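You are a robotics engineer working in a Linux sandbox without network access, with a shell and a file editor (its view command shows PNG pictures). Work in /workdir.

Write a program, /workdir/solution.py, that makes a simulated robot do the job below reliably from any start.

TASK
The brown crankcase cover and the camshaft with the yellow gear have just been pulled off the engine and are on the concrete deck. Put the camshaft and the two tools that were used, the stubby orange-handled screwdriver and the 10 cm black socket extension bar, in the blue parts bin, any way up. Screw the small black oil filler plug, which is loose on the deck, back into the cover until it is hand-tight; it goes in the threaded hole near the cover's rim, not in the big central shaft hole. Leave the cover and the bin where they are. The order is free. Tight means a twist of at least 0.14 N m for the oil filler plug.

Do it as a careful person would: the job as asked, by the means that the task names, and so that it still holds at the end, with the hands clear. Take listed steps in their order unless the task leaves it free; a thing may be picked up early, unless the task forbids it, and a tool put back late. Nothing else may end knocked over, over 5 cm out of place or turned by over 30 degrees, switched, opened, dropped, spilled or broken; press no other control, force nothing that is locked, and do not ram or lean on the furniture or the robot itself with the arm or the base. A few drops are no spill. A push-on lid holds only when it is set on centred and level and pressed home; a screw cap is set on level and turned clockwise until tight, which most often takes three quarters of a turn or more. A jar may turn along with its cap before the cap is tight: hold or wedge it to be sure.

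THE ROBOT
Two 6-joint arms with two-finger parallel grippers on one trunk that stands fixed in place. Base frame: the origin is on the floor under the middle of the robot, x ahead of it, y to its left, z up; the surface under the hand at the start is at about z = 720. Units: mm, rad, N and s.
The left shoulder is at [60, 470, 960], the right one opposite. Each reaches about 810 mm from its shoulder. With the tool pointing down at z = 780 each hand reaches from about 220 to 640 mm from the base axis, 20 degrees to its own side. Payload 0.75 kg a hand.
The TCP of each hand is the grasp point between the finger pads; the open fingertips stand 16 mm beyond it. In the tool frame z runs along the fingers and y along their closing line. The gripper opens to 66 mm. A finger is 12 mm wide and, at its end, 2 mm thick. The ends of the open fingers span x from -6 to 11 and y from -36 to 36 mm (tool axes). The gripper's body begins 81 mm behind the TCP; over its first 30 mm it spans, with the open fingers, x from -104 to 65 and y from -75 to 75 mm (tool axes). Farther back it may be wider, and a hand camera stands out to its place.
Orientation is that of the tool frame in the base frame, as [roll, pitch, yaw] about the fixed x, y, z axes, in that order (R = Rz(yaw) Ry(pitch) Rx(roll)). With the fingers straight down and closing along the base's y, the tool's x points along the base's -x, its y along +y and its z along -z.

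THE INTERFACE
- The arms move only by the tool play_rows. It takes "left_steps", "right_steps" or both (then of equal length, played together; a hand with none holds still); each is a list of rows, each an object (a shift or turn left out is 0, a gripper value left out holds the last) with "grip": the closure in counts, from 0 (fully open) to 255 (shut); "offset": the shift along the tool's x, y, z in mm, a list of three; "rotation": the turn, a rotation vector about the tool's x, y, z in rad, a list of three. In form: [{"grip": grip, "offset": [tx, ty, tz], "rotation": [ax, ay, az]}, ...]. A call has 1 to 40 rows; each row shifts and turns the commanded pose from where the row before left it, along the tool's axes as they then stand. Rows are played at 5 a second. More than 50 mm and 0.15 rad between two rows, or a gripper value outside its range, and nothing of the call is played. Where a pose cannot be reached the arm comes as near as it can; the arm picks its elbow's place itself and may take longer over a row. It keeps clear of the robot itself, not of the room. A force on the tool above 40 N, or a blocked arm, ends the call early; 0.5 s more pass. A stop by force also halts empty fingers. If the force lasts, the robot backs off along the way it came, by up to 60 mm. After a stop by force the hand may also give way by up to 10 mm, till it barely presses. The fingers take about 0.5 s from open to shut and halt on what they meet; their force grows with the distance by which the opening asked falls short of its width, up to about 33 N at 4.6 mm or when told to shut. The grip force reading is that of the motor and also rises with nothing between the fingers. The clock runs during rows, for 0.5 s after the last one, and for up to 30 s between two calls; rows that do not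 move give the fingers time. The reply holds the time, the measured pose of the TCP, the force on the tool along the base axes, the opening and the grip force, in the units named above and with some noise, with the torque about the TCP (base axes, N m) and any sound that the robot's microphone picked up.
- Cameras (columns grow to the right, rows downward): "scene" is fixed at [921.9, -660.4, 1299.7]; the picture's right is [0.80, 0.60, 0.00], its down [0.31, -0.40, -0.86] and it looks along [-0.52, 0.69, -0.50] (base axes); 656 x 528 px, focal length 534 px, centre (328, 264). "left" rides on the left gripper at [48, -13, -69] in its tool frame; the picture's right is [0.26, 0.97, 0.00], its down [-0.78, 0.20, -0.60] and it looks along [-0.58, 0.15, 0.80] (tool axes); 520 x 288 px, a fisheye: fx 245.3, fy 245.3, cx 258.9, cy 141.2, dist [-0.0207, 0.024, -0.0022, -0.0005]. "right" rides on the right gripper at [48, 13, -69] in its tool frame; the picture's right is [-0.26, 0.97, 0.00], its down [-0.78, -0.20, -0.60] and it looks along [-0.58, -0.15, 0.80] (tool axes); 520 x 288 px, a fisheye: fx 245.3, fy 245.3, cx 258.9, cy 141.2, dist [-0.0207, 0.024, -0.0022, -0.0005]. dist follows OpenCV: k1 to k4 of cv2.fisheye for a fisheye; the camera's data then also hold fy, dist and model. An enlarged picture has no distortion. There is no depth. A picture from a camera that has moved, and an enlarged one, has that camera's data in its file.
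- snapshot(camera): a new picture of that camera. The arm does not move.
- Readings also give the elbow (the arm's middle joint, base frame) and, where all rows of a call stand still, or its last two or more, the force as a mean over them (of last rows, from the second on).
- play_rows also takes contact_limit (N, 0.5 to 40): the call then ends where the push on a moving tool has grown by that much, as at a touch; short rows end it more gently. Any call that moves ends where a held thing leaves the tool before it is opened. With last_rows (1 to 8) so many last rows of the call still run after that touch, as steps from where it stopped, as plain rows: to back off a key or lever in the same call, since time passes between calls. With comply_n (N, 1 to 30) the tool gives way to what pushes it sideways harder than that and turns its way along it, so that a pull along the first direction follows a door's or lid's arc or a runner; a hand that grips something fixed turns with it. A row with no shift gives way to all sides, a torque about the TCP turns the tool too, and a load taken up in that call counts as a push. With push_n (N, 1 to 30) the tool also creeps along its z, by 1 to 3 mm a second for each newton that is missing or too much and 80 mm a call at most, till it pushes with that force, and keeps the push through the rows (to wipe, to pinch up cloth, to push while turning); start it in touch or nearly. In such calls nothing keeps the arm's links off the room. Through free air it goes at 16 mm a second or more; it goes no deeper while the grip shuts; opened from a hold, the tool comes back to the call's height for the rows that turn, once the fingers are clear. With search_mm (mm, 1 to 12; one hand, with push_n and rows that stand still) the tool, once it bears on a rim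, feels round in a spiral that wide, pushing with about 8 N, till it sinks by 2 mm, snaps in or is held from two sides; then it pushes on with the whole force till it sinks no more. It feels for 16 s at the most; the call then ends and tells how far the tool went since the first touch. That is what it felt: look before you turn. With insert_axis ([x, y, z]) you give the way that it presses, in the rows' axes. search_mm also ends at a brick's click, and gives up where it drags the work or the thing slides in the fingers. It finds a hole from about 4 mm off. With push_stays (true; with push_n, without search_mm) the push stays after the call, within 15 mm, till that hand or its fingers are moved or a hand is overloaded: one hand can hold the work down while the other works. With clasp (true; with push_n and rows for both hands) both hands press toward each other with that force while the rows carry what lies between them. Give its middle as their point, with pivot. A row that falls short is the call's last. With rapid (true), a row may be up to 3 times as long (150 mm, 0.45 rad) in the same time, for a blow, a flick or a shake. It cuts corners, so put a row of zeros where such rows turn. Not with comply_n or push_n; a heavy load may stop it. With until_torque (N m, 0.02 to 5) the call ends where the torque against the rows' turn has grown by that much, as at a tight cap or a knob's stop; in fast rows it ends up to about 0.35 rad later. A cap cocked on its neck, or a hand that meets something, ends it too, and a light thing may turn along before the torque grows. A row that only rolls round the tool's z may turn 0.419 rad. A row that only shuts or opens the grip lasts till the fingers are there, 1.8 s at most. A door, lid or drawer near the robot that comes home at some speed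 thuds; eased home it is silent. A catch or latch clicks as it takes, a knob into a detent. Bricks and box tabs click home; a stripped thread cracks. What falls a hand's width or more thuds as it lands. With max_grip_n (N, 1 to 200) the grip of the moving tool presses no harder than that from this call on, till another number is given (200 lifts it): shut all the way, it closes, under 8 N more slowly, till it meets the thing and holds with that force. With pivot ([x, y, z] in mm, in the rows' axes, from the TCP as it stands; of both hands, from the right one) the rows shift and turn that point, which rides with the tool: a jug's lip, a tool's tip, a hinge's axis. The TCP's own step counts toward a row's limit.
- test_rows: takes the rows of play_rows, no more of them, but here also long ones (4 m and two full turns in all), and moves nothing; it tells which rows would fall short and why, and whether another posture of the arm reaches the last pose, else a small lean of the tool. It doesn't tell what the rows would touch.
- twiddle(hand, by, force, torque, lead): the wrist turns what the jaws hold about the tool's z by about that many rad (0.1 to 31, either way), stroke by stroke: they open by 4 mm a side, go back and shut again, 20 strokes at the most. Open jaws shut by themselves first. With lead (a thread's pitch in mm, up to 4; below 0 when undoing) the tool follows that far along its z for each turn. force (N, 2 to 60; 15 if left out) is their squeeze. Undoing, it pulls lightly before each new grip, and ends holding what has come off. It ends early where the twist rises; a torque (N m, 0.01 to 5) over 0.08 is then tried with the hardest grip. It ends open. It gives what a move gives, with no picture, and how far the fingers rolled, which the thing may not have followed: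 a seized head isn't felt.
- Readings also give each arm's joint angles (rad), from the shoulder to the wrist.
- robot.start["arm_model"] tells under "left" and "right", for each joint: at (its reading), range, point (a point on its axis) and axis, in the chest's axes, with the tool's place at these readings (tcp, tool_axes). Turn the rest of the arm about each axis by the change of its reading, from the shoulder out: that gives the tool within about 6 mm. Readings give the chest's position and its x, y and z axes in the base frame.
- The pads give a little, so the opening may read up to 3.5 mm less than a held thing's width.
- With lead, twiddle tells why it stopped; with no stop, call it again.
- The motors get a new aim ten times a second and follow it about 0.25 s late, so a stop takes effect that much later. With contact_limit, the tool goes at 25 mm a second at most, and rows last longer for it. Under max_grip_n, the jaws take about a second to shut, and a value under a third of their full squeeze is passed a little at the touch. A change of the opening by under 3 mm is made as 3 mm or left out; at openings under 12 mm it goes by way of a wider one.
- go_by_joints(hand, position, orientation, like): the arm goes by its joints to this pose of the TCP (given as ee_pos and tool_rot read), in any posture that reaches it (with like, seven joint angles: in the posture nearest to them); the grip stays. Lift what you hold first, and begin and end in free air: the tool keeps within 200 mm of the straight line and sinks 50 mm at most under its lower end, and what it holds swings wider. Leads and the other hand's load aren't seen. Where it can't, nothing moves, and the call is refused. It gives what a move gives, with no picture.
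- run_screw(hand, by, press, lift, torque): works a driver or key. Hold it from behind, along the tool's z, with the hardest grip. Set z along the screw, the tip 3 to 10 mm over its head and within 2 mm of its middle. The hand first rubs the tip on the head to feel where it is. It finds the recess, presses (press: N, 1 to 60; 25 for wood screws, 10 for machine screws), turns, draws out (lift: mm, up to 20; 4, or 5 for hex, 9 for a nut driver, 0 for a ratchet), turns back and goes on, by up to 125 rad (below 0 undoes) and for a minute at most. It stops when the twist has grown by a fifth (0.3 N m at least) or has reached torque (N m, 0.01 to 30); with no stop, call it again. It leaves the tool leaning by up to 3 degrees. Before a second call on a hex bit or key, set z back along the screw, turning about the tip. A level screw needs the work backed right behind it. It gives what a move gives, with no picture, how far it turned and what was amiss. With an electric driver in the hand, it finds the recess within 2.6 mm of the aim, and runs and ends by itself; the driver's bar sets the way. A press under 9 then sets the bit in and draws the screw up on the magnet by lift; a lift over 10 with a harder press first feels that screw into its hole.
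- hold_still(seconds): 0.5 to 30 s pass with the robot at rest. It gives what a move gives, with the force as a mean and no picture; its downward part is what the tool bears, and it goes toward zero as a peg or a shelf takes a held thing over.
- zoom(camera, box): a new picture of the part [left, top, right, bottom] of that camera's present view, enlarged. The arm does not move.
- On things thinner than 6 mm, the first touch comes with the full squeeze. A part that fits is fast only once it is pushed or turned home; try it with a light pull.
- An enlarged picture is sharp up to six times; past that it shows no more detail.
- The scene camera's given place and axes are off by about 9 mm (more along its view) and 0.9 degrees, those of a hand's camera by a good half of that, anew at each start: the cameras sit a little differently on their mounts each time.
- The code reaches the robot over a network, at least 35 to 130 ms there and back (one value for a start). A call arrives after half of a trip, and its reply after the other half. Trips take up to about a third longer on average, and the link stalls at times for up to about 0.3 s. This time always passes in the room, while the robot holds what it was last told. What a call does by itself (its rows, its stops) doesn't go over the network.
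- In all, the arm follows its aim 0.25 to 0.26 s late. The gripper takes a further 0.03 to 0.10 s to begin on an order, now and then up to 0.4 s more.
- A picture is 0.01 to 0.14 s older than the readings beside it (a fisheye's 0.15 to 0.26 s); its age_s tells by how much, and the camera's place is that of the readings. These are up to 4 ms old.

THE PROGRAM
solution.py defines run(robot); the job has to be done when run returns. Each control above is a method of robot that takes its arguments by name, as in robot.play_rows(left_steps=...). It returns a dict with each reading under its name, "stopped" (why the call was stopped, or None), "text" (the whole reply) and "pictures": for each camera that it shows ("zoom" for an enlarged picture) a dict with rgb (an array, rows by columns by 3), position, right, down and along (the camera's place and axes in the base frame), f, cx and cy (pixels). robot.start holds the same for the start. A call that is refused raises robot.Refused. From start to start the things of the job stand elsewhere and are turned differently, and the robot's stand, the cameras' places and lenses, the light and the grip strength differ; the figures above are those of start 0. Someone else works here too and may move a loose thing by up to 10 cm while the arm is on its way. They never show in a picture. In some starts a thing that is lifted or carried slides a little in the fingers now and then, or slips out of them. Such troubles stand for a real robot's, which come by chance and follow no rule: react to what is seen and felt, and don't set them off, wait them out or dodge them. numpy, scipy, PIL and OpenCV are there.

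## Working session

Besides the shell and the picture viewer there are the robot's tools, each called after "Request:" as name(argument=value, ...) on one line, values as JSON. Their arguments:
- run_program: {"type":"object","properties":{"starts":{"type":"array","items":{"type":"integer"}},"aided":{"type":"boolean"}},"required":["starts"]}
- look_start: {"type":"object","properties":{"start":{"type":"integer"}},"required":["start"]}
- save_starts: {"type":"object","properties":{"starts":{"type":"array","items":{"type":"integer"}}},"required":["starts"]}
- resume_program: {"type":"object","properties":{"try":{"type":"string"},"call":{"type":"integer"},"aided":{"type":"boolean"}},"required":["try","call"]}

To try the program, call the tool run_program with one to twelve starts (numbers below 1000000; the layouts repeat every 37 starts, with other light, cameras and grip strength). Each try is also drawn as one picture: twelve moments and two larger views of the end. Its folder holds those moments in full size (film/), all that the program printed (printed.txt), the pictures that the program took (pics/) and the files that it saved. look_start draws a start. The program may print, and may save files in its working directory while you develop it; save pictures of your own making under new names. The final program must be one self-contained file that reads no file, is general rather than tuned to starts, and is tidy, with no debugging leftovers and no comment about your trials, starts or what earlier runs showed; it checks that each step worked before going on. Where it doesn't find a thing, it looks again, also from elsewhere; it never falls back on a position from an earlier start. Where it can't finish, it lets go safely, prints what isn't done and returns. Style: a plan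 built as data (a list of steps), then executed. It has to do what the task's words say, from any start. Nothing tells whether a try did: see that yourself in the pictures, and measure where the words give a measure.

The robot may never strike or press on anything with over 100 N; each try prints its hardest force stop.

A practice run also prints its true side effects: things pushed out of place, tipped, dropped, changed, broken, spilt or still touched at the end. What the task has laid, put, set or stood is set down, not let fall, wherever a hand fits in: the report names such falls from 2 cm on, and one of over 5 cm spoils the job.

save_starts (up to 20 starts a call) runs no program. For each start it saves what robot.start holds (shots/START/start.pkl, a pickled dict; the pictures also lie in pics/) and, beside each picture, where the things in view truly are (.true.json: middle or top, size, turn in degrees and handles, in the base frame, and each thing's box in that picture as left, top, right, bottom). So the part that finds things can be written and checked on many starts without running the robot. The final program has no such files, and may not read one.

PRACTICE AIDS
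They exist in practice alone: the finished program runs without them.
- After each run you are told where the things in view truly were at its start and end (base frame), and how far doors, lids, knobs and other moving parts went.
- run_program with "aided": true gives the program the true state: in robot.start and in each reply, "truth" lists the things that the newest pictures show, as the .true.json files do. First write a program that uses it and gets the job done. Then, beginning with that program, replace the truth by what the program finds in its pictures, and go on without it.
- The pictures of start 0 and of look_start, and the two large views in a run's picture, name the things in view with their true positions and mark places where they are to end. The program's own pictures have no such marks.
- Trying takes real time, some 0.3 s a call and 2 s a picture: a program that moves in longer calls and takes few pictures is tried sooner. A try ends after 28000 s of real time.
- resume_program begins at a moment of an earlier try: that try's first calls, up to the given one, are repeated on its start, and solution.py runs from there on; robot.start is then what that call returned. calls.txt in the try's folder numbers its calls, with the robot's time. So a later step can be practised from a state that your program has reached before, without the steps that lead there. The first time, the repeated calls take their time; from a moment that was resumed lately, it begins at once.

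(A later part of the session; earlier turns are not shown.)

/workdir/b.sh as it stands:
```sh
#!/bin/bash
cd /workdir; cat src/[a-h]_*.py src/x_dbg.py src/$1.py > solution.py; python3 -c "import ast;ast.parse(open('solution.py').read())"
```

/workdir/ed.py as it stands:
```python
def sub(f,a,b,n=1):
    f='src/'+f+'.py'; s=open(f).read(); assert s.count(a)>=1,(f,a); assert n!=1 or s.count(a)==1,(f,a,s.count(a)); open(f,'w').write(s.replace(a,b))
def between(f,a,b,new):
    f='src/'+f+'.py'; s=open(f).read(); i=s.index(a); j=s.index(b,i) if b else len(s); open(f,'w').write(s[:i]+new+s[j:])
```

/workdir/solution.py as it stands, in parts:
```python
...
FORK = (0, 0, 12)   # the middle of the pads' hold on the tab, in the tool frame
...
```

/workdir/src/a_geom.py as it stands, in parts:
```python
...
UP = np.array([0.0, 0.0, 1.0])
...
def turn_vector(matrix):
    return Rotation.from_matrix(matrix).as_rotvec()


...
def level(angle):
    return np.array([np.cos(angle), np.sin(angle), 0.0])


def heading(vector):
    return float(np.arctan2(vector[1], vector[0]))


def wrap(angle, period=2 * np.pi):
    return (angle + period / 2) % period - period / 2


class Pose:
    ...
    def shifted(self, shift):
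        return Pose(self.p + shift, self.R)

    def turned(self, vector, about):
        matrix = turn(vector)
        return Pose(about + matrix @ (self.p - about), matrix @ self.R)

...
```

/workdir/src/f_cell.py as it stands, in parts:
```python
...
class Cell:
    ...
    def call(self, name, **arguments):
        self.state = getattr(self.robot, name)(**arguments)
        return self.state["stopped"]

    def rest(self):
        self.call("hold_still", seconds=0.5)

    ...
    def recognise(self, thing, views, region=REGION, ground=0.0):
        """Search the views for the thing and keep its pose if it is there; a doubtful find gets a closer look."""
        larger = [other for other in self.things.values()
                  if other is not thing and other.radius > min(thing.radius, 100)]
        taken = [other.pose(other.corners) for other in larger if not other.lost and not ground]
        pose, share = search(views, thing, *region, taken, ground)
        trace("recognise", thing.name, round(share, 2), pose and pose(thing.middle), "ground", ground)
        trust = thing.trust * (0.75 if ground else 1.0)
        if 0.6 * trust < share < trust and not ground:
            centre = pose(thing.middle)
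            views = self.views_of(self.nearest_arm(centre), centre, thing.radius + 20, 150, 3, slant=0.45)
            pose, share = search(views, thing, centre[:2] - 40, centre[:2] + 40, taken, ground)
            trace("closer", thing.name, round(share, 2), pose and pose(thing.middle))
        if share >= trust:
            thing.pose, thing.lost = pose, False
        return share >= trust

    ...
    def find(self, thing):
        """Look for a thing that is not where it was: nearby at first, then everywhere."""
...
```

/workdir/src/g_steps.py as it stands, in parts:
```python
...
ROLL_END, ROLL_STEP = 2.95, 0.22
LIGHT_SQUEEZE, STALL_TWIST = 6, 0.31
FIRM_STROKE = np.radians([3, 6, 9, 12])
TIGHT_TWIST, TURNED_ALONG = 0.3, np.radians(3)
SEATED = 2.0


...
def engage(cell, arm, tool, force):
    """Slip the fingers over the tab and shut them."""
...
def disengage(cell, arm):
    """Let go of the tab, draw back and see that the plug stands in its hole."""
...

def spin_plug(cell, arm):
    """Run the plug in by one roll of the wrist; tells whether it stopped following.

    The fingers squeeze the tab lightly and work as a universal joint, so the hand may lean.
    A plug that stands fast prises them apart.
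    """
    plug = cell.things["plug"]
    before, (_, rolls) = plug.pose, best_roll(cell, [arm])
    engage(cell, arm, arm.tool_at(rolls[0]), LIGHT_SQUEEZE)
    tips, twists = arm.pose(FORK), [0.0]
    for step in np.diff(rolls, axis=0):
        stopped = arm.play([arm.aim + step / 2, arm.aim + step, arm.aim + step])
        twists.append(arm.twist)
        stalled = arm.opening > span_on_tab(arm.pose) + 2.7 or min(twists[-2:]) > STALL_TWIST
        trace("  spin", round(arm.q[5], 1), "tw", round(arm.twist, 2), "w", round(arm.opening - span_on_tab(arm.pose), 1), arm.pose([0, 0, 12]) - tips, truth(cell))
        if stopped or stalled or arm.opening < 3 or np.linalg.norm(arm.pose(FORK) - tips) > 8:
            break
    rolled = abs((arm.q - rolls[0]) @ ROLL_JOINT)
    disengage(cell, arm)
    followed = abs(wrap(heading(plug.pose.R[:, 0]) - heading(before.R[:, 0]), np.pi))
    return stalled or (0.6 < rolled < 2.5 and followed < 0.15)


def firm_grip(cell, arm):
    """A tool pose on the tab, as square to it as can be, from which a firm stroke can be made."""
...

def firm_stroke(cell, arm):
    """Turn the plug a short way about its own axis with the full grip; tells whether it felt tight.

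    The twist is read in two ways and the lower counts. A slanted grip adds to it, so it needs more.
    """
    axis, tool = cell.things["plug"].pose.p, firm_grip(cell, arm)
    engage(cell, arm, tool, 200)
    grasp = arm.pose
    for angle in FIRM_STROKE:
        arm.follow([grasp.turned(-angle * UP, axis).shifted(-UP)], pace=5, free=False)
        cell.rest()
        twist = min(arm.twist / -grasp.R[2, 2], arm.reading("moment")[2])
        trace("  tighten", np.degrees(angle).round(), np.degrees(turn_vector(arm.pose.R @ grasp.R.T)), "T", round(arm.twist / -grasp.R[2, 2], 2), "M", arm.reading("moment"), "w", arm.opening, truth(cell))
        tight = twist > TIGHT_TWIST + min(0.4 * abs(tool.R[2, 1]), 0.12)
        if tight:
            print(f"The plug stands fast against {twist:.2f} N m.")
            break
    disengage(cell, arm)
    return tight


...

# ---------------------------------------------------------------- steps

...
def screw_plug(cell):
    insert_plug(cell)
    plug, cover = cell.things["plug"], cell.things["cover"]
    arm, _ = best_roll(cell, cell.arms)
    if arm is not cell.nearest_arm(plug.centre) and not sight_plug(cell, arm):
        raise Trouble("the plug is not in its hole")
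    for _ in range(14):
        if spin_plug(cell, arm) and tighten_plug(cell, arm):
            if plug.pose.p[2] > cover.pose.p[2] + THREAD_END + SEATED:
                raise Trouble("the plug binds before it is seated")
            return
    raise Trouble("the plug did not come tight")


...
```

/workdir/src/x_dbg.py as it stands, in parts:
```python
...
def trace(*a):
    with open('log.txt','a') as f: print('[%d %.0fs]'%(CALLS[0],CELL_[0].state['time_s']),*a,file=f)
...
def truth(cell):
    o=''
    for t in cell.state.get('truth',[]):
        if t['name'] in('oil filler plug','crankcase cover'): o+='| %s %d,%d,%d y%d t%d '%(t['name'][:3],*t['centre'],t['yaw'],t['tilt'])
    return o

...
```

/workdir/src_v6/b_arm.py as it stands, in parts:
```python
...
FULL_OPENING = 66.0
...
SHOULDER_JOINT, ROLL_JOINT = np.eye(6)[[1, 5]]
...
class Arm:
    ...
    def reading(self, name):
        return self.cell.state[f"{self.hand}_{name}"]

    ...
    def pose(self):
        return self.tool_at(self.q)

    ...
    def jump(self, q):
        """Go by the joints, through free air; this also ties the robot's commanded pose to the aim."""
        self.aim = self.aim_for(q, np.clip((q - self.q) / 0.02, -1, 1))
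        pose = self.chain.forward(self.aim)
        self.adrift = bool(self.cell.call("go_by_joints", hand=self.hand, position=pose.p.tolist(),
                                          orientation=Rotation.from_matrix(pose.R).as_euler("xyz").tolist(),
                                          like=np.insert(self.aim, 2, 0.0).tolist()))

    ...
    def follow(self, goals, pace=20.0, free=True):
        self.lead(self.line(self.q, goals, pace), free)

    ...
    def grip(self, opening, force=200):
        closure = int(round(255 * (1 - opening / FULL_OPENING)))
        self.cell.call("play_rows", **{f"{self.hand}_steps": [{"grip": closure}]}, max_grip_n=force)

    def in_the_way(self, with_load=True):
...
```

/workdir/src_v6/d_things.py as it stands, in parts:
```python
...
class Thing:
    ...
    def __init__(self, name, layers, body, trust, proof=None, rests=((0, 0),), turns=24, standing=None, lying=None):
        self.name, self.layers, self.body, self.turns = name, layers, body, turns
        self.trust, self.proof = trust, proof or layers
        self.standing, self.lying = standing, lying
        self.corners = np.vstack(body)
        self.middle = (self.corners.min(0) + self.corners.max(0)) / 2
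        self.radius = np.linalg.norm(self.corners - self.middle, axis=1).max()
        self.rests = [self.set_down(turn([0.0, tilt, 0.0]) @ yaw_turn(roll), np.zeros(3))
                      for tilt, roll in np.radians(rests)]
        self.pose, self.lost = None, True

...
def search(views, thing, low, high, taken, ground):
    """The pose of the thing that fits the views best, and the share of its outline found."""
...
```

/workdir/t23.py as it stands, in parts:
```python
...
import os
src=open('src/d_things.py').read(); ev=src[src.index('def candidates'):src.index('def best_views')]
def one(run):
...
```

```bash
cd /workdir && cat > t52.py <<'E'
import glob,re,sys,numpy as np
w=lambda x,p=360:(x+p/2)%p-p/2
g=lambda l:re.search(r'cra \S+ y(-?\d+) t\d+ \| oil (\S+) y(-?\d+) t(\d+)',l)
E=[]
for d in sorted(sum([glob.glob(f'runs/{a}_start*') for a in sys.argv[1:]],[])):
    try: L=open(d+'/log.txt').read().split('\n')
    except: continue
    o='';pl=None;lean=0;show=False
    for l in L:
        m=g(l)
        if 'engaged' in l: lean=int(l.split('lean ')[1].split('.')[0]); o=''
        if '  tighten' in l and m and pl:
            h=float(re.search(r'tighten \S+ \[(.*?)\]',l)[1].split()[2])
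            o+=' h%.1f p%d c%d %s/%s;'%(-h,-w(int(m[3])-pl[1]),-w(int(m[1])-pl[2]),l.split(' T ')[1].split()[0],re.search(r'M \[(.*?)\]',l)[1].split()[2])
        if '] plug' in l and m:
            y=float(l.split('yaw ')[1].split()[0]); new=(y,int(m[3]),int(m[1]))
            if o:
                e=w(y-pl[0],180)-w(new[1]-pl[1]); E.append(e)
                if lean>=30: print(d[5:].replace('_start',':'),'l%d'%lean,o,'seen %d true %d'%(-w(y-pl[0],180),-w(new[1]-pl[1])))
            pl=new;o=''
print(np.unique(E,return_counts=True))
E
python3 t52.py 037 040 041 044 045 047 | cut -c1-200
```

```text
037:85 l33  h2.9 p0 c0 0.06/0.21; h5.5 p3 c0 0.14/0.26; h8.1 p5 c0 0.18/0.24; h11.5 p8 c1 0.15/0.2; seen 10 true 8
037:85 l33  h2.4 p2 c0 0.12/0.21; h5.2 p4 c0 0.16/0.25; h7.4 p5 c0 0.38/0.48; seen 5 true 5
037:96 l39  h2.7 p3 c0 0.09/0.28; h5.4 p6 c0 0.11/0.26; h8.4 p8 c0 0.22/0.24; h11.3 p11 c0 0.18/0.26; seen 10 true 11
037:96 l39  h2.4 p2 c0 0.14/0.21; h5.1 p3 c0 0.24/0.33; h8.0 p5 c1 0.43/0.59; seen 5 true 5
041:125 l51  h3.6 p0 c0 -0.64/0.09; h6.5 p3 c0 -0.57/0.16; h9.7 p5 c0 -0.63/0.1; h12.5 p8 c0 -0.31/0.18; seen 7 true 8
041:125 l54  h2.9 p3 c0 -0.04/0.35; h5.8 p5 c0 0.06/0.09; h8.7 p8 c0 0.11/0.17; h11.1 p10 c0 0.3/0.25; seen 10 true 10
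041:125 l54  h2.3 p1 c0 0.29/0.31; h4.9 p2 c1 0.54/0.33; seen 2 true 2
041:128 l33  h1.9 p1 c0 0.56/0.68; seen -1 true 1
041:140 l57  h3.7 p5 c0 -0.26/0.4; h6.3 p7 c0 0.01/0.51; h8.9 p10 c0 -0.17/0.31; h12.2 p13 c0 -0.21/0.26; seen 13 true 13
041:140 l54  h2.6 p2 c0 -0.04/0.14; h5.4 p5 c0 -0.04/0.23; h8.0 p7 c0 0.25/0.54; h11.0 p8 c1 0.52/0.77; seen 7 true 7
044:1124 l54  h3.6 p3 c1 -0.14/-0.2; h6.1 p6 c1 -0.09/0.31; h9.1 p8 c1 0.02/0.36; h11.9 p11 c1 0.08/0.36; seen 11 true 11
044:1124 l54  h3.1 p2 c0 0.12/0.21; h6.1 p4 c0 0.17/0.19; h8.6 p6 c0 0.1/0.31; h11.1 p7 c0 0.44/0.5; seen 5 true 7
045:1126 l33  h2.2 p1 c0 0.2/0.27; h5.1 p4 c0 0.18/0.24; h8.1 p7 c0 0.19/0.26; h10.8 p8 c1 0.48/0.44; seen 7 true 7
045:1130 l51  h3.9 p4 c0 -0.69/0.16; h7.3 p7 c0 -0.57/0.14; h10.2 p8 c0 -0.86/0.15; h12.8 p10 c0 -0.73/0.15; seen 11 true 10
045:1130 l54  h3.0 p3 c0 -0.09/0.36; h5.8 p5 c0 -0.04/0.32; h8.6 p8 c1 0.01/0.38; h11.5 p11 c1 -0.04/0.27; seen 10 true 11
045:1130 l54  h2.6 p1 c0 -0.01/0.21; h5.7 p4 c0 -0.07/0.07; h8.3 p7 c1 -0.0/0.14; h11.5 p9 c1 0.03/0.3; seen 11 true 9
045:1130 l54  h2.8 p1 c0 0.12/0.37; h5.3 p1 c0 0.35/0.56; seen 1 true 1
045:1132 l42  h2.8 p3 c0 0.1/0.35; h6.0 p5 c0 -0.0/0.25; h8.8 p8 c0 0.04/0.17; h11.2 p10 c0 0.18/0.33; seen 9 true 10
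045:1132 l39  h2.7 p2 c0 0.03/0.12; h5.5 p5 c0 0.09/0.19; h8.1 p7 c0 0.15/0.21; h10.9 p8 c1 0.36/0.54; seen 7 true 8
045:1133 l42  h2.7 p2 c0 0.12/0.23; h5.8 p5 c0 0.02/0.24; h9.0 p8 c0 0.07/0.2; h11.6 p10 c0 0.15/0.21; seen 11 true 10
045:1133 l39  h2.3 p1 c0 0.22/0.24; h5.5 p4 c0 0.14/0.18; h7.8 p5 c1 0.44/0.48; seen 4 true 5
045:1134 l30  h2.7 p1 c0 0.07/0.2; h5.6 p4 c0 0.09/0.18; h8.4 p6 c0 0.15/0.24; h11.1 p9 c0 0.2/0.28; seen 10 true 9
045:1134 l30  h2.4 p2 c0 0.18/0.19; h5.3 p5 c0 0.15/0.24; h7.7 p6 c0 0.35/0.37; seen 6 true 6
047:1167 l54  h2.4 p0 c1 0.27/0.42; h5.2 p1 c2 0.44/0.66; seen 1 true 1
047:1176 l54  h2.5 p2 c0 0.04/0.22; h5.1 p3 c0 0.34/0.57; seen 2 true 3
047:1178 l48  h2.6 p1 c0 0.05/0.07; h5.3 p4 c0 0.06/0.3; h8.2 p6 c1 0.13/0.39; h10.5 p6 c1 0.48/0.65; seen 5 true 6
047:1198 l57  h2.9 p3 c1 -0.23/0.14; h5.5 p5 c1 0.17/0.48; h8.6 p8 c1 -0.02/0.46; h11.4 p11 c1 0.01/0.5; seen 10 true 11
047:1198 l54  h2.6 p2 c0 -0.08/0.24; h6.1 p5 c0 -0.05/0.21; h8.8 p7 c0 0.07/0.13; h11.6 p8 c1 0.28/0.55; seen 7 true 8
047:1198 l51  h2.5 p0 c-1 0.02/0.22; h5.4 p0 c0 0.36/0.49; seen 1 true 0
047:1213 l54  h2.4 p1 c0 0.66/0.33; h5.1 p4 c0 0.95/0.35; h7.9 p5 c0 0.82/0.35; h11.3 p9 c0 0.86/-0.1; seen 10 true 10
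047:1213 l51  h2.0 p1 c0 0.52/0.23; h4.9 p3 c0 0.63/0.3; h7.6 p6 c0 0.63/0.34; h10.8 p9 c0 0.89/0.42; seen 9 true 9
047:1213 l51  h2.6 p1 c0 0.35/0.28; h5.3 p3 c0 0.43/0.32; h8.1 p6 c0 0.58/0.34; h11.3 p10 c0 0.77/0.38; seen 10 true 9
047:1213 l54  h2.9 p3 c0 0.01/0.12; h5.8 p5 c0 0.05/0.17; h8.5 p8 c0 0.02/0.22; h11.8 p11 c0 0.09/0.28; seen -77 true 20
047:1213 l51  h3.1 p2 c0 -0.08/0.41; h6.0 p5 c1 -0.0/0.07; h9.0 p8 c1 0.01/0.44; h11.9 p11 c1 0.31/0.51; seen 11 true 11
(array([-2., -1.,  0.,  1.,  2.,  3.,  4., 97.]), array([ 3, 10, 22, 15,  4,  2,  1,  1]))
```

```bash
cd /workdir && grep -n -E "STOPPED|TROUBLE|FORCE|engaged|\] plug|CREEP.*(disengage|back_off|travel)" runs/047_start1213/log.txt | cut -c1-190 | sed -n 12,60p; echo; grep -n -E "STOPPED|TROUBLE|FORCE|engaged|\] plug" runs/047_start1161/log.txt | cut -c1-170 | tail -14
```

```text
82:[247 439s] FORCE left 28 [-24.6, 14.1, 2.0] q2 0.94 insert_plug>sight_plug>views_of>travel
83:[249 440s] plug 0.96 yaw -38.0 [-2.2  1.2  2. ] | cra 546,31,748 y153 t0 | oil 634,32,786 y144 t0 
85:[254 459s] FORCE left 29 [-22.3, 18.1, 4.8] q2 0.85 screw_plug>spin_plug>engage>follow
86:[254 459s] engaged [-0.2  0.5  0.7] lean 46.0 skew -0.13
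90:[260 467s] FORCE left 31 [24.7, -17.1, -7.0] q2 1.01 screw_plug>spin_plug>disengage>follow
91:[261 470s] FORCE left 29 [22.9, -16.8, -5.7] q2 1.03 pin_plug>disengage>sight_plug>views_of>travel
92:[262 471s] FORCE left 29 [22.3, -17.0, -6.4] q2 1.03 >spin_plug>disengage>sight_plug>views_of>rest
93:[264 477s] FORCE left 30 [-22.4, 19.3, -0.3] q2 0.83 pin_plug>disengage>sight_plug>views_of>travel
94:[265 478s] FORCE left 30 [-23.2, 18.6, 1.0] q2 0.83 >spin_plug>disengage>sight_plug>views_of>rest
95:[269 482s] plug 0.95 yaw 120.0 [ 0.6 -0.2  1.5] | cra 547,31,748 y153 t0 | oil 635,32,786 y120 t0 
97:[282 513s] engaged [-0.1 -0.4 -0. ] lean 54.0 skew 0.23
102:[294 528s] FORCE left 31 [26.3, -12.9, -9.1] q2 0.93 lug>tighten_plug>firm_stroke>disengage>follow
103:[301 546s] FORCE left 30 [24.6, -16.8, -5.1] q2 1.03 m_stroke>disengage>sight_plug>views_of>travel
104:[302 547s] FORCE left 29 [23.6, -16.1, -5.4] q2 1.03 irm_stroke>disengage>sight_plug>views_of>rest
105:[303 547s] plug 0.95 yaw 110.0 [ 2.5 -0.   1.8] | cra 547,31,748 y153 t0 | oil 635,32,786 y110 t0 
108:[316 575s] engaged [0.8 0.5 0.4] lean 51.0 skew 0.39
110:[319 578s] FORCE left 30 [-25.3, 13.6, 9.7] q2 0.87 screw_plug>tighten_plug>firm_stroke>follow
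115:[327 588s] FORCE left 30 [-25.6, 13.4, 7.9] q2 0.75 _plug>tighten_plug>firm_stroke>disengage>grip
116:[328 590s] FORCE left 30 [25.6, -13.7, -8.8] q2 0.93 lug>tighten_plug>firm_stroke>disengage>follow
117:[335 608s] FORCE left 30 [24.3, -17.7, -5.0] q2 1.03 m_stroke>disengage>sight_plug>views_of>travel
118:[336 609s] FORCE left 30 [23.4, -17.3, -5.3] q2 1.03 irm_stroke>disengage>sight_plug>views_of>rest
119:[337 609s] plug 0.98 yaw 101.0 [3.8 0.3 1.9] | cra 549,31,748 y153 t0 | oil 637,32,786 y101 t0 
122:[350 637s] engaged [-0.8 -0.1  1.2] lean 51.0 skew 0.53
126:[355 643s] FORCE left 30 [-25.5, 13.2, 9.8] q2 0.85 screw_plug>tighten_plug>firm_stroke>follow
129:[359 648s] FORCE left 34 [-28.8, 15.7, 9.0] q2 0.76 screw_plug>tighten_plug>firm_stroke>follow
130:[360 649s] FORCE left 31 [-25.5, 14.1, 9.1] q2 0.76 screw_plug>tighten_plug>firm_stroke>rest
132:[362 653s] FORCE left 31 [26.6, -13.5, -9.0] q2 0.93 lug>tighten_plug>firm_stroke>disengage>follow
133:[366 661s] FORCE left 28 [22.3, -16.7, -5.5] q2 1.04 m_stroke>disengage>sight_plug>views_of>travel
134:[371 671s] plug 0.94 yaw 91.0 [3.2 0.4 1.7] | cra 550,32,748 y153 t0 | oil 638,33,786 y92 t0 
137:[384 705s] FORCE left 30 [-23.6, 18.1, 5.7] q2 0.88 screw_plug>spin_plug>engage>follow
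138:[384 705s] engaged [-0.6  0.1 -0.9] lean 48.0 skew -0.66
152:[399 727s] FORCE left 31 [24.2, -17.4, -7.5] q2 1.03 screw_plug>spin_plug>disengage>follow
153:[406 748s] FORCE left 29 [-25.0, 15.0, 1.6] q2 0.95 pin_plug>disengage>sight_plug>views_of>travel
154:[408 749s] plug 0.95 yaw 132.0 [ 2.8 -1.3  1.2] | cra 551,32,748 y153 t0 | oil 639,32,785 y-47 t0 
155:[413 766s] FORCE left 33 [-26.5, 18.7, 4.4] q2 0.83 screw_plug>spin_plug>engage>follow
156:[414 767s] FORCE left 32 [-25.5, 19.3, 5.0] q2 0.81 screw_plug>spin_plug>engage>settle
157:[415 768s] engaged [-0.3 -1.1 -0.2] lean 46.0 skew -0.19
181:[434 794s] FORCE left 34 [27.3, -19.2, -7.2] q2 0.96 screw_plug>spin_plug>disengage>follow
182:[443 817s] plug 0.97 yaw 138.0 [ 5.1 -4.4 -0. ] | cra 556,30,748 y151 t0 | oil 644,28,784 y139 t0 
183:[449 835s] FORCE left 34 [-27.4, 20.2, 5.4] q2 0.79 screw_plug>spin_plug>engage>follow
184:[449 835s] engaged [-0.1 -0.6 -0.6] lean 48.0 skew -0.13
201:[462 855s] FORCE left 32 [25.6, -18.5, -6.7] q2 0.96 screw_plug>spin_plug>disengage>follow
202:[469 868s] FORCE left 31 [-26.1, 15.9, 1.5] q2 0.87 pin_plug>disengage>sight_plug>views_of>travel
203:[470 870s] FORCE left 29 [-24.4, 15.1, 0.4] q2 0.86 >spin_plug>disengage>sight_plug>views_of>rest
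204:[471 870s] plug 0.95 yaw 79.0 [ 3.7 -2.9  0. ] | cra 560,30,748 y149 t0 | oil 648,25,784 y78 t0 
205:[477 887s] FORCE left 32 [-26.2, 18.3, 5.8] q2 0.78 screw_plug>spin_plug>engage>follow
206:[478 888s] FORCE left 29 [-23.3, 17.4, 4.8] q2 0.79 screw_plug>spin_plug>engage>settle
207:[478 888s] engaged [ 0.9 -0.3 -0. ] lean 50.0 skew -0.73
216:[484 896s] STOPPED stopped in row 3 (left hand): the held thing left the tool screw_plug>spin_plug

172:[338 576s] FORCE right 30 [-27.4, -12.0, 2.4] q2 0.84 pin_plug>disengage>sight_plug>views_of>travel
173:[339 577s] FORCE right 28 [-26.0, -11.1, 2.1] q2 0.84 >spin_plug>disengage>sight_plug>views_of>rest
174:[340 577s] plug 0.97 yaw 66.0 [ 1.2  2.  -1.1] | cra 579,-38,748 y165 t0 | oil 665,-19,782 y67 t0 
175:[344 586s] FORCE right 30 [-18.0, -23.7, -5.5] q2 0.86 screw_plug>tighten_plug>find>views_of>travel
176:[345 587s] FORCE right 28 [-16.3, -22.9, -3.1] q2 0.86 screw_plug>tighten_plug>find>views_of>rest
183:[356 606s] STOPPED stopped in row 2 (right hand): the held thing left the tool w_plug>tighten_plug>firm_stroke>engage>settle
185:[357 607s] engaged [-0.2  0.5 -1.6] lean 57.0 skew -0.47
186:[360 611s] STOPPED stopped in row 3 (right hand): the held thing left the tool screw_plug>tighten_plug>firm_stroke>follow
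190:[360 611s] TROUBLE the right arm was stopped: stopped in row 3 (right hand): the held thi
191:[374 635s] plug 0.99 yaw 56.0 [10.5  3.3 -0.4] | cra 588,-35,748 y165 t0 | oil 674,-16,782 y59 t0 
192:[374 635s] TROUBLE no hand can get at the plug
193:[379 645s] TROUBLE no hand can get at the plug
194:[381 649s] TROUBLE no hand can get at the plug
195:[383 652s] TROUBLE no hand can get at the plug
```

```bash
cd /workdir && sed -n '216,262p' runs/047_start1213/log.txt | grep -v "  spin" | cut -c1-200; sed -n '176,191p' runs/047_start1161/log.txt | cut -c1-200
```

```text
[484 896s] STOPPED stopped in row 3 (left hand): the held thing left the tool screw_plug>spin_plug
[484 896s] CREEP 1.0 0.0 screw_plug>spin_plug
[487 900s] FORCE left 32 [25.0, -18.9, -7.6] q2 0.98 screw_plug>spin_plug>disengage>follow
[494 913s] FORCE left 30 [25.4, -15.1, -4.5] q2 0.93 pin_plug>disengage>sight_plug>views_of>travel
[495 914s] FORCE left 29 [24.0, -15.1, -4.3] q2 0.93 >spin_plug>disengage>sight_plug>views_of>rest
[496 914s] plug 0.96 yaw 83.0 [ 4.4 -1.7 -0.1] | cra 565,29,748 y148 t0 | oil 652,23,784 y83 t0 
[505 930s] recognise cover 0.95 [572.6  15.6 748.3] ground 0.0
[508 943s] FORCE left 32 [-26.2, 17.4, 5.7] q2 0.83 w_plug>tighten_plug>firm_stroke>engage>follow
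[511 946s] engaged [ 0.8 -0.2  1. ] lean 54.0 skew 0.77
[513 948s] CREEP 2.0 0.0 ghten_plug>firm_stroke>engage>grip
[514 949s] CREEP 0.0 1.0 ug>tighten_plug>firm_stroke>follow
[515 950s]   tighten 3.0 [ 0.1 -0.  -2.9] T 0.01 M [-0.2, -0.37, 0.12] w 18.5 | cra 567,30,748 y148 t0 | oil 655,24,784 y80 t0 
[517 952s]   tighten 6.0 [ 0.1 -0.1 -5.8] T 0.05 M [-0.16, -0.3, 0.17] w 18.5 | cra 567,30,748 y148 t0 | oil 655,24,784 y78 t0 
[519 955s]   tighten 9.0 [ 0.1 -0.1 -8.5] T 0.02 M [-0.06, -0.27, 0.22] w 18.5 | cra 567,30,748 y148 t0 | oil 655,24,784 y75 t0 
[521 958s]   tighten 12.0 [  0.1  -0.2 -11.8] T 0.09 M [-0.09, -0.26, 0.28] w 18.4 | cra 567,30,748 y148 t0 | oil 655,24,784 y72 t0 
[522 959s] STOPPED stopped in row 1 (left hand): the force on the tool passed its limit at 40 N  _plug>tighten_plug>firm_stroke>disengage>grip
[522 959s] CREEP 0.1 1.5 en_plug>firm_stroke>disengage>grip
[523 961s] STOPPED stopped in row 6 (left hand): the force on the tool passed its limit at 40 N  lug>tighten_plug>firm_stroke>disengage>follow
[523 961s] MOVED crankcase cover [563.  29. 748.] [553.  41. 748.] t 0 lug>tighten_plug>firm_stroke>disengage>follow
[523 961s] MOVED oil filler plug [652.  23. 784.] [641.  43. 784.] t 0 lug>tighten_plug>firm_stroke>disengage>follow
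[523 961s] CREEP -13.8 18.4 _plug>firm_stroke>disengage>follow
[523 961s] TROUBLE the left arm was stopped: stopped in row 6 (left hand): the force on t
[524 962s] CREEP 1.0 0.0 back_off>feel_load>rest
[525 964s] CREEP -1.0 0.0 back_off>grip
[527 966s] STOPPED stopped in row 5 (left hand): the force on the tool passed its limit at 40 N  back_off>follow
[527 966s] MOVED crankcase cover [553.  41. 748.] [547.  44. 748.] t 0 back_off>follow
[527 966s] MOVED oil filler plug [641.  43. 784.] [635.  49. 784.] t 0 back_off>follow
[527 966s] CREEP -6.0 4.5 back_off>follow
[527 966s] TROUBLE the left arm was stopped: stopped in row 5 (left hand): the force on t
[528 967s] CREEP 0.0 1.0 back_off>feel_load>rest
[530 970s] STOPPED stopped in row 5 (left hand): the force on the tool passed its limit at 40 N  w_plug>insert_plug>sight_plug>views_of>travel
[530 970s] MOVED crankcase cover [547.  44. 748.] [532.  50. 748.] t 0 w_plug>insert_plug>sight_plug>views_of>travel
[530 970s] MOVED oil filler plug [635.  49. 784.] [619.  60. 784.] t 0 w_plug>insert_plug>sight_plug>views_of>travel
[530 970s] CREEP -15.4 10.9 rt_plug>sight_plug>views_of>travel
[530 970s] TROUBLE the left arm was stopped: stopped in row 5 (left hand): the force on t
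[544 996s]   askew 0.02 0.06 23.0
[544 996s] plug 0.02 yaw 160.0 [0.2 0.3 2. ] | cra 532,50,748 y159 t0 | oil 619,60,784 y63 t0 
[553 1011s] recognise cover 0.96 [541.3  39.  748.6] ground 0.0
[562 1027s] plug 0.99 yaw 63.0 [ 2.  -0.3 -0.4] | cra 532,50,748 y159 t0 | oil 619,60,784 y63 t0 
[565 1034s] engaged [-0.8 -0.3  0. ] lean 42.0 skew -0.66
[572 1044s] CREEP 0.1 -1.5 screw_plug>spin_plug
[345 587s] FORCE right 28 [-16.3, -22.9, -3.1] q2 0.86 screw_plug>tighten_plug>find>views_of>rest
[349 592s] recognise cover 1.0 [584.7 -45.  747.9] ground 0.0
[352 602s] MOVED crankcase cover [576. -42. 748.] [583. -36. 748.] t 0 w_plug>tighten_plug>firm_stroke>engage>follow
[352 602s] MOVED oil filler plug [664. -20. 783.] [669. -17. 782.] t 0 w_plug>tighten_plug>firm_stroke>engage>follow
[352 602s] CREEP 4.0 2.0 ten_plug>firm_stroke>engage>follow
[353 603s] CREEP 2.0 0.0 ten_plug>firm_stroke>engage>settle
[354 604s] CREEP 1.0 1.0 ten_plug>firm_stroke>engage>settle
[356 606s] STOPPED stopped in row 2 (right hand): the held thing left the tool w_plug>tighten_plug>firm_stroke>engage>settle
[356 606s] CREEP 1.0 0.0 ten_plug>firm_stroke>engage>settle
[357 607s] engaged [-0.2  0.5 -1.6] lean 57.0 skew -0.47
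[360 611s] STOPPED stopped in row 3 (right hand): the held thing left the tool screw_plug>tighten_plug>firm_stroke>follow
[360 611s] MOVED crankcase cover [583. -36. 748.] [588. -35. 748.] t 0 screw_plug>tighten_plug>firm_stroke>follow
[360 611s] MOVED oil filler plug [669. -17. 782.] [674. -16. 782.] t 0 screw_plug>tighten_plug>firm_stroke>follow
[360 611s] CREEP 1.0 0.0 ug>tighten_plug>firm_stroke>follow
[360 611s] TROUBLE the right arm was stopped: stopped in row 3 (right hand): the held thi
[374 635s] plug 0.99 yaw 56.0 [10.5  3.3 -0.4] | cra 588,-35,748 y165 t0 | oil 674,-16,782 y59 t0 
```

```bash
cd /workdir && rm -rf src_v7 && cp -r src src_v7 && cat ed.py && python3 - <<'E'
from ed import *
G='src/g_steps.py'
sub('src/b_arm.py','''        closure = int(round(255 * (1 - opening / FULL_OPENING)))
        self.cell.call("play_rows", **{f"{self.hand}_steps": [{"grip": closure}]}, max_grip_n=force)
''','''        """Set the fingers; a stop halts them, so the order is then given again."""
        rows = [{"grip": int(round(255 * (1 - opening / FULL_OPENING)))}]
        for _ in range(3):
            if not self.cell.call("play_rows", **{f"{self.hand}_steps": rows}, max_grip_n=force):
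                return
            self.jump(self.q)
''')
sub('src/d_things.py','self.pose, self.lost = None, True','self.pose, self.first_pose, self.lost = None, None, True')
sub('src/f_cell.py','''            thing.pose, thing.lost = pose, False
        return share >= trust''','''            thing.pose, thing.first_pose, thing.lost = pose, thing.first_pose or pose, False
        return share >= trust''')
sub(G,'''LIGHT_SQUEEZE, STALL_TWIST = 6, 0.31
FIRM_STROKE = np.radians([3, 6, 9, 12])
TIGHT_TWIST, TURNED_ALONG = 0.3, np.radians(3)
''','''LIGHT_SQUEEZE, STALL_TWIST = 6, 0.31
STEEP_LEAN, CREEP_PER_ROLL = np.radians(37), 4.0
FIRM_STROKE = np.radians([3, 6, 9, 12])
TIGHT_TWIST, STANDS_FAST, TURNED_ALONG = 0.3, np.radians(2.5), np.radians(3)
''')
sub(G,'''def spin_plug(cell, arm):''','''def leans_steeply(tool):
    return -tool.R[2, 2] < np.cos(STEEP_LEAN)


def turned_since(thing, before):
    """The clockwise turn of a thing, up to a quarter of a turn either way."""
    return wrap(heading(before.R[:, 0]) - heading(thing.pose.R[:, 0]), np.pi)


def draw_cover_back(cell, arm):
    """The squeeze of a leaning hand makes the cover creep away in each roll; draw it back by the plug."""
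    cover, away = cell.things["cover"], level(heading(arm.pose.R[:, 2]))
    seen = np.clip((cover.pose.p - cover.first_pose.p) @ away, -CREEP_PER_ROLL, 10)
    if seen + CREEP_PER_ROLL > 3:
        arm.grip(0, 20)
        start = arm.pose.p
        arm.follow([arm.pose.shifted(-(seen + CREEP_PER_ROLL) * away)], pace=2, free=False)
        trace("drawn back", round(seen + CREEP_PER_ROLL, 1), arm.pose.p - start, truth(cell))
        cover.pose = cover.pose.shifted(-seen * away)


def spin_plug(cell, arm):''')
sub(G,'''            break
    rolled = abs((arm.q - rolls[0]) @ ROLL_JOINT)
    disengage(cell, arm)
    followed = abs(wrap(heading(plug.pose.R[:, 0]) - heading(before.R[:, 0]), np.pi))
    return stalled or (0.6 < rolled < 2.5 and followed < 0.15)
''','''            break
    else:
        if len(rolls) > 7 and leans_steeply(arm.pose):
            draw_cover_back(cell, arm)
    rolled = abs((arm.q - rolls[0]) @ ROLL_JOINT)
    disengage(cell, arm)
    return stalled or (0.6 < rolled < 2.5 and abs(turned_since(plug, before)) < 0.15)
''')
between(G,'def firm_stroke(cell, arm):','# ---------------------------------------------------------------- steps','''def firm_stroke(cell, arm, tool):
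    """Turn the plug a short way about its own axis with the full grip; gives the twist if it felt tight.

    The twist is read in two ways and the lower counts. A slanted grip adds to it, so it needs more.
    """
    axis, needed = cell.things["plug"].pose.p, TIGHT_TWIST + min(0.4 * abs(tool.R[2, 1]), 0.12)
    engage(cell, arm, tool, 200)
    grasp = arm.pose
    for angle in FIRM_STROKE[1:] if leans_steeply(tool) else FIRM_STROKE:
        arm.follow([grasp.turned(-angle * UP, axis).shifted(-UP)], pace=5, free=False)
        cell.rest()
        twist = min(arm.twist / -grasp.R[2, 2], arm.reading("moment")[2])
        trace("  tighten", np.degrees(angle).round(), np.degrees(turn_vector(arm.pose.R @ grasp.R.T)), "T", round(arm.twist / -grasp.R[2, 2], 2), "M", arm.reading("moment"), "w", arm.opening, truth(cell))
        if twist > needed:
            break
    disengage(cell, arm)
    return twist if twist > needed else None


def tighten_plug(cell, arm, most_slant):
    """Make firm strokes till the plug turns no further, though it feels tight or takes the heavy cover along."""
    plug, cover = cell.things["plug"], cell.things["cover"]
    cell.find(cover)
    for _ in range(4):
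        tool, plug_before, cover_before = firm_grip(cell, arm), plug.pose, cover.pose
        if abs(tool.R[2, 1]) > most_slant:
            break
        twist = firm_stroke(cell, arm, tool)
        cell.find(cover)
        along = turned_since(cover, cover_before)
        trace("  cover turned", np.degrees([along, turned_since(plug, plug_before)]), cover.pose.p - cover_before.p, truth(cell))
        if turned_since(plug, plug_before) - along < STANDS_FAST and (twist or along > TURNED_ALONG):
            print(f"The plug stands fast against {twist:.2f} N m." if twist else "The plug takes the cover along.")
            return True
    return False


''')
sub(G,'''    for _ in range(14):
        if spin_plug(cell, arm) and tighten_plug(cell, arm):
''','''    stalls = 0
    for _ in range(14):
        stalls = stalls + 1 if spin_plug(cell, arm) else 0
        if stalls and tighten_plug(cell, arm, most_slant=0.3 * stalls):
''')
E
grep -n "def wrap" -A4 src/a_geom.py; grep -n "steps$" src/g_steps.py; ./b.sh x_none
```

```text
def sub(f,a,b,n=1):
    f='src/'+f+'.py'; s=open(f).read(); assert s.count(a)>=1,(f,a); assert n!=1 or s.count(a)==1,(f,a,s.count(a)); open(f,'w').write(s.replace(a,b))
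def between(f,a,b,new):
    f='src/'+f+'.py'; s=open(f).read(); i=s.index(a); j=s.index(b,i) if b else len(s); open(f,'w').write(s[:i]+new+s[j:])
59:def wrap(angle, period=2 * np.pi):
60-    return (angle + period / 2) % period - period / 2
61-
62-
63-class Pose:
417:# ---------------------------------------------------------------- stepsTraceback (most recent call last):
  File "<stdin>", line 3, in <module>
  File "/workdir/ed.py", line 2, in sub
    f='src/'+f+'.py'; s=open(f).read(); assert s.count(a)>=1,(f,a); assert n!=1 or s.count(a)==1,(f,a,s.count(a)); open(f,'w').write(s.replace(a,b))
                        ~~~~^^^
FileNotFoundError: [Errno 2] No such file or directory: 'src/src/b_arm.py.py'
```

```bash
cd /workdir && python3 - <<'E'
from ed import *
G='g_steps'
sub('b_arm','''        closure = int(round(255 * (1 - opening / FULL_OPENING)))
        self.cell.call("play_rows", **{f"{self.hand}_steps": [{"grip": closure}]}, max_grip_n=force)
''','''        """Set the fingers; a stop halts them, so the order is then given again."""
        rows = [{"grip": int(round(255 * (1 - opening / FULL_OPENING)))}]
        for _ in range(3):
            if not self.cell.call("play_rows", **{f"{self.hand}_steps": rows}, max_grip_n=force):
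                return
            self.jump(self.q)
''')
sub('d_things','self.pose, self.lost = None, True','self.pose, self.first_pose, self.lost = None, None, True')
sub('f_cell','''            thing.pose, thing.lost = pose, False
        return share >= trust''','''            thing.pose, thing.first_pose, thing.lost = pose, thing.first_pose or pose, False
        return share >= trust''')
sub(G,'''LIGHT_SQUEEZE, STALL_TWIST = 6, 0.31
FIRM_STROKE = np.radians([3, 6, 9, 12])
TIGHT_TWIST, TURNED_ALONG = 0.3, np.radians(3)
''','''LIGHT_SQUEEZE, STALL_TWIST = 6, 0.31
STEEP_LEAN, CREEP_PER_ROLL = np.radians(37), 4.0
FIRM_STROKE = np.radians([3, 6, 9, 12])
TIGHT_TWIST, STANDS_FAST, TURNED_ALONG = 0.3, np.radians(2.5), np.radians(3)
''')
sub(G,'''def spin_plug(cell, arm):''','''def leans_steeply(tool):
    return -tool.R[2, 2] < np.cos(STEEP_LEAN)


def turned_since(thing, before):
    """The clockwise turn of a thing, up to a quarter of a turn either way."""
    return wrap(heading(before.R[:, 0]) - heading(thing.pose.R[:, 0]), np.pi)


def draw_cover_back(cell, arm):
    """The squeeze of a leaning hand makes the cover creep away in each roll; draw it back by the plug."""
    cover, away = cell.things["cover"], level(heading(arm.pose.R[:, 2]))
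    seen = min((cover.pose.p - cover.first_pose.p) @ away, 10)
    if seen + CREEP_PER_ROLL > 3:
        arm.grip(0, 20)
        trace("drawing back", round(seen + CREEP_PER_ROLL, 1), arm.pose(FORK), truth(cell))
        arm.follow([arm.pose.shifted(-(seen + CREEP_PER_ROLL) * away)], pace=2, free=False)
        trace("drawn back", arm.pose(FORK), truth(cell))
        cover.pose = cover.pose.shifted(-seen * away)


def spin_plug(cell, arm):''')
sub(G,'''            break
    rolled = abs((arm.q - rolls[0]) @ ROLL_JOINT)
    disengage(cell, arm)
    followed = abs(wrap(heading(plug.pose.R[:, 0]) - heading(before.R[:, 0]), np.pi))
    return stalled or (0.6 < rolled < 2.5 and followed < 0.15)
''','''            break
    else:
        if len(rolls) > 7 and leans_steeply(arm.pose):
            draw_cover_back(cell, arm)
    rolled = abs((arm.q - rolls[0]) @ ROLL_JOINT)
    disengage(cell, arm)
    return stalled or (0.6 < rolled < 2.5 and abs(turned_since(plug, before)) < 0.15)
''')
between(G,'def firm_stroke(cell, arm):','# ---------------------------------------------------------------- steps','''def firm_stroke(cell, arm, tool):
    """Turn the plug a short way about its own axis with the full grip; gives the twist if it felt tight.

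    The twist is read in two ways and the lower counts. A slanted grip adds to it, so it needs more.
    """
    axis, needed = cell.things["plug"].pose.p, TIGHT_TWIST + min(0.4 * abs(tool.R[2, 1]), 0.12)
    engage(cell, arm, tool, 200)
    grasp = arm.pose
    for angle in FIRM_STROKE[1:] if leans_steeply(tool) else FIRM_STROKE:
        arm.follow([grasp.turned(-angle * UP, axis).shifted(-UP)], pace=5, free=False)
        cell.rest()
        twist = min(arm.twist / -grasp.R[2, 2], arm.reading("moment")[2])
        trace("  tighten", np.degrees(angle).round(), np.degrees(turn_vector(arm.pose.R @ grasp.R.T)), "T", round(arm.twist / -grasp.R[2, 2], 2), "M", arm.reading("moment"), "w", arm.opening, truth(cell))
        if twist > needed:
            break
    disengage(cell, arm)
    return twist if twist > needed else None


def tighten_plug(cell, arm, most_slant):
    """Make firm strokes till the plug turns no further, though it feels tight or takes the heavy cover along."""
    plug, cover = cell.things["plug"], cell.things["cover"]
    cell.find(cover)
    for _ in range(4):
        tool, plug_before, cover_before = firm_grip(cell, arm), plug.pose, cover.pose
        if abs(tool.R[2, 1]) > most_slant:
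            break
        twist = firm_stroke(cell, arm, tool)
        cell.find(cover)
        along = turned_since(cover, cover_before)
        trace("  cover turned", np.degrees([along, turned_since(plug, plug_before)]), cover.pose.p - cover_before.p, truth(cell))
        if turned_since(plug, plug_before) - along < STANDS_FAST and (twist or along > TURNED_ALONG):
            print(f"The plug stands fast against {twist:.2f} N m." if twist else "The plug takes the cover along.")
            return True
    return False


''')
sub(G,'''    for _ in range(14):
        if spin_plug(cell, arm) and tighten_plug(cell, arm):
''','''    stalls = 0
    for _ in range(14):
        stalls = stalls + 1 if spin_plug(cell, arm) else 0
        if stalls and tighten_plug(cell, arm, most_slant=0.3 * stalls):
''')
E
./b.sh x_none; python3 -c "import ast;ast.parse(open('solution.py').read())"; grep -n "class Pose" -A50 src/a_geom.py | grep -n "__bool__\|__len__"
```

```text
(no output)
```

```bash
cd /workdir && python3 - <<'E'
from ed import *
sub('g_steps','if turned_since(plug, plug_before) - along < STANDS_FAST and','if abs(turned_since(plug, plug_before) - along) < STANDS_FAST and')
E
./b.sh x_none
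```

```text
(no output)
```

Request:
run_program(starts=[1161,1213,1139,1235,1250,1241], aided=true)

```text
start 1161: the program ran to its end; ended at 798 s after 454 calls; force stops 0; side effects: none; picture: runs/048_start1161/film.png
truly, at the start (base frame, mm): camshaft middle [351.0, 253.0, 793.0], turned -14.0 degrees; stubby screwdriver middle [370.0, 441.0, 734.0], turned 55.0 degrees; parts bin middle [646.0, 289.0, 782.0], turned 159.0 degrees; extension bar middle [340.0, 40.0, 729.0], turned -109.0 degrees; crankcase cover middle [567.0, -49.0, 748.0], turned 161.0 degrees
truly, at the end (base frame, mm): camshaft middle [622.0, 258.0, 797.0], turned 37.0 degrees; stubby screwdriver middle [663.0, 333.0, 737.0], turned 143.0 degrees; parts bin middle [646.0, 289.0, 782.0], turned 159.0 degrees; extension bar middle [677.0, 352.0, 733.0], turned 104.0 degrees; crankcase cover middle [568.0, -42.0, 748.0], turned 162.0 degrees
Done: survey the deck.
Done: put the extension bar in the bin.
Done: put the screwdriver in the bin.
Done: put the camshaft in the bin.
Done: set the filler plug in its hole.
The plug stands fast against 0.45 N m.
Done: screw the filler plug tight.
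Done: move the hands clear.
The job is done.

start 1213: the program ran to its end; ended at 852 s after 441 calls; force stops 0; side effects: none; picture: runs/048_start1213/film.png
truly, at the start (base frame, mm): camshaft middle [383.0, 387.0, 793.0], turned -120.0 degrees; stubby screwdriver middle [279.0, 522.0, 734.0], turned 129.0 degrees; parts bin middle [609.0, 348.0, 782.0], turned -69.0 degrees; extension bar middle [267.0, 118.0, 729.0], turned 168.0 degrees; crankcase cover middle [548.0, 29.0, 748.0], turned 153.0 degrees; oil filler plug middle [550.0, -190.0, 738.0], turned 0.0 degrees
truly, at the end (base frame, mm): camshaft middle [625.0, 359.0, 797.0], turned -62.0 degrees; stubby screwdriver middle [592.0, 339.0, 737.0], turned 135.0 degrees; parts bin middle [609.0, 348.0, 782.0], turned -69.0 degrees; extension bar middle [563.0, 333.0, 733.0], turned -91.0 degrees; crankcase cover middle [559.0, 38.0, 748.0], turned 150.0 degrees; plaster flake middle [354.0, 709.0, 721.0], turned -40.0 degrees
Done: survey the deck.
Done: put the extension bar in the bin.
Done: put the screwdriver in the bin.
Done: put the camshaft in the bin.
Done: set the filler plug in its hole.
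The plug stands fast against 0.46 N m.
Done: screw the filler plug tight.
Done: move the hands clear.
The job is done.

start 1139: the program ran to its end; ended at 1029 s after 539 calls; force stops 0; side effects: none; picture: runs/048_start1139/film.png
truly, at the start (base frame, mm): camshaft middle [383.0, 387.0, 793.0], turned -120.0 degrees; parts bin top [609.0, 348.0, 724.0], turned -69.0 degrees; stubby screwdriver middle [279.0, 522.0, 734.0], turned 129.0 degrees; parts bin middle [609.0, 348.0, 782.0], turned -69.0 degrees; extension bar middle [267.0, 118.0, 729.0], turned 168.0 degrees; crankcase cover middle [548.0, 29.0, 748.0], turned 153.0 degrees; oil filler plug middle [550.0, -190.0, 738.0], turned 0.0 degrees
truly, at the end (base frame, mm): camshaft middle [653.0, 353.0, 797.0], turned -99.0 degrees; parts bin top [609.0, 348.0, 724.0], turned -69.0 degrees; stubby screwdriver middle [615.0, 345.0, 737.0], turned 97.0 degrees; parts bin middle [609.0, 348.0, 782.0], turned -69.0 degrees; extension bar middle [563.0, 333.0, 733.0], turned -90.0 degrees; crankcase cover middle [556.0, 41.0, 748.0], turned 151.0 degrees; plaster flake middle [354.0, 709.0, 721.0], turned -40.0 degrees
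Done: survey the deck.
Done: put the extension bar in the bin.
Done: put the screwdriver in the bin.
Done: put the camshaft in the bin.
Done: set the filler plug in its hole.
The plug stands fast against 0.55 N m.
Done: screw the filler plug tight.
Done: move the hands clear.
The job is done.

start 1235: the program ran to its end; ended at 757 s after 438 calls; force stops 0; side effects: none; picture: runs/048_start1235/film.png
truly, at the start (base frame, mm): camshaft middle [351.0, 253.0, 793.0], turned -14.0 degrees; parts bin top [646.0, 289.0, 724.0], turned 159.0 degrees; stubby screwdriver middle [370.0, 441.0, 734.0], turned 55.0 degrees; parts bin middle [646.0, 289.0, 782.0], turned 159.0 degrees; extension bar middle [340.0, 40.0, 729.0], turned -109.0 degrees; crankcase cover middle [567.0, -49.0, 748.0], turned 161.0 degrees; oil filler plug middle [650.0, -240.0, 738.0], turned 0.0 degrees
truly, at the end (base frame, mm): camshaft middle [623.0, 261.0, 797.0], turned 3.0 degrees; parts bin top [646.0, 289.0, 724.0], turned 159.0 degrees; stubby screwdriver middle [655.0, 304.0, 737.0], turned 137.0 degrees; parts bin middle [646.0, 289.0, 782.0], turned 159.0 degrees; extension bar middle [665.0, 323.0, 733.0], turned 106.0 degrees; crankcase cover middle [559.0, -48.0, 748.0], turned 162.0 degrees; plaster flake middle [454.0, 659.0, 721.0], turned -40.0 degrees
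Done: survey the deck.
Done: put the extension bar in the bin.
Done: put the screwdriver in the bin.
Done: put the camshaft in the bin.
Done: set the filler plug in its hole.
The plug stands fast against 0.43 N m.
Done: screw the filler plug tight.
Done: move the hands clear.
The job is done.

start 1250: the program ran to its end; ended at 876 s after 473 calls; force stops 0; side effects: none; picture: runs/048_start1250/film.png
truly, at the start (base frame, mm): camshaft middle [383.0, 387.0, 793.0], turned -120.0 degrees; parts bin top [609.0, 348.0, 724.0], turned -69.0 degrees; stubby screwdriver middle [279.0, 522.0, 734.0], turned 129.0 degrees; parts bin middle [609.0, 348.0, 782.0], turned -69.0 degrees; extension bar middle [267.0, 118.0, 729.0], turned 168.0 degrees; crankcase cover middle [548.0, 29.0, 748.0], turned 153.0 degrees; oil filler plug middle [550.0, -190.0, 738.0], turned 0.0 degrees
truly, at the end (base frame, mm): camshaft middle [616.0, 355.0, 797.0], turned -37.0 degrees; parts bin top [609.0, 348.0, 724.0], turned -69.0 degrees; stubby screwdriver middle [583.0, 332.0, 737.0], turned 123.0 degrees; parts bin middle [609.0, 348.0, 782.0], turned -69.0 degrees; extension bar middle [552.0, 325.0, 733.0], turned 60.0 degrees; crankcase cover middle [553.0, 38.0, 748.0], turned 149.0 degrees; plaster flake middle [354.0, 709.0, 721.0], turned -40.0 degrees
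Done: survey the deck.
Done: put the extension bar in the bin.
Done: put the screwdriver in the bin.
Done: put the camshaft in the bin.
Done: set the filler plug in its hole.
The plug stands fast against 0.60 N m.
Done: screw the filler plug tight.
Done: move the hands clear.
The job is done.

start 1241: the program ran to its end; ended at 783 s after 437 calls; force stops 1, the hardest at 40 N; side effects: none; picture: runs/048_start1241/film.png
truly, at the start (base frame, mm): camshaft middle [382.0, 289.0, 793.0], turned 53.0 degrees; stubby screwdriver middle [235.0, 337.0, 734.0], turned 72.0 degrees; parts bin middle [566.0, 241.0, 782.0], turned -172.0 degrees; extension bar middle [240.0, 187.0, 729.0], turned -148.0 degrees; crankcase cover middle [548.0, -70.0, 748.0], turned -160.0 degrees
truly, at the end (base frame, mm): camshaft middle [562.0, 196.0, 797.0], turned 82.0 degrees; stubby screwdriver middle [558.0, 232.0, 737.0], turned 178.0 degrees; parts bin middle [566.0, 241.0, 782.0], turned -172.0 degrees; extension bar middle [557.0, 267.0, 733.0], turned -16.0 degrees; crankcase cover middle [544.0, -65.0, 748.0], turned -161.0 degrees; plaster flake middle [354.0, 659.0, 721.0], turned -40.0 degrees
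Done: survey the deck.
Done: put the extension bar in the bin.
Done: put the screwdriver in the bin.
Done: put the camshaft in the bin.
Trouble (set the filler plug in its hole): the right arm was stopped: stopped in row 5 (right hand): the force on the tool passed its limit at 40 N (the readings are from after the stop); the commanded pose is now the measured one.
Done: set the filler plug in its hole.
The plug stands fast against 0.54 N m.
Done: screw the filler plug tight.
Done: move the hands clear.
The job is done.
```

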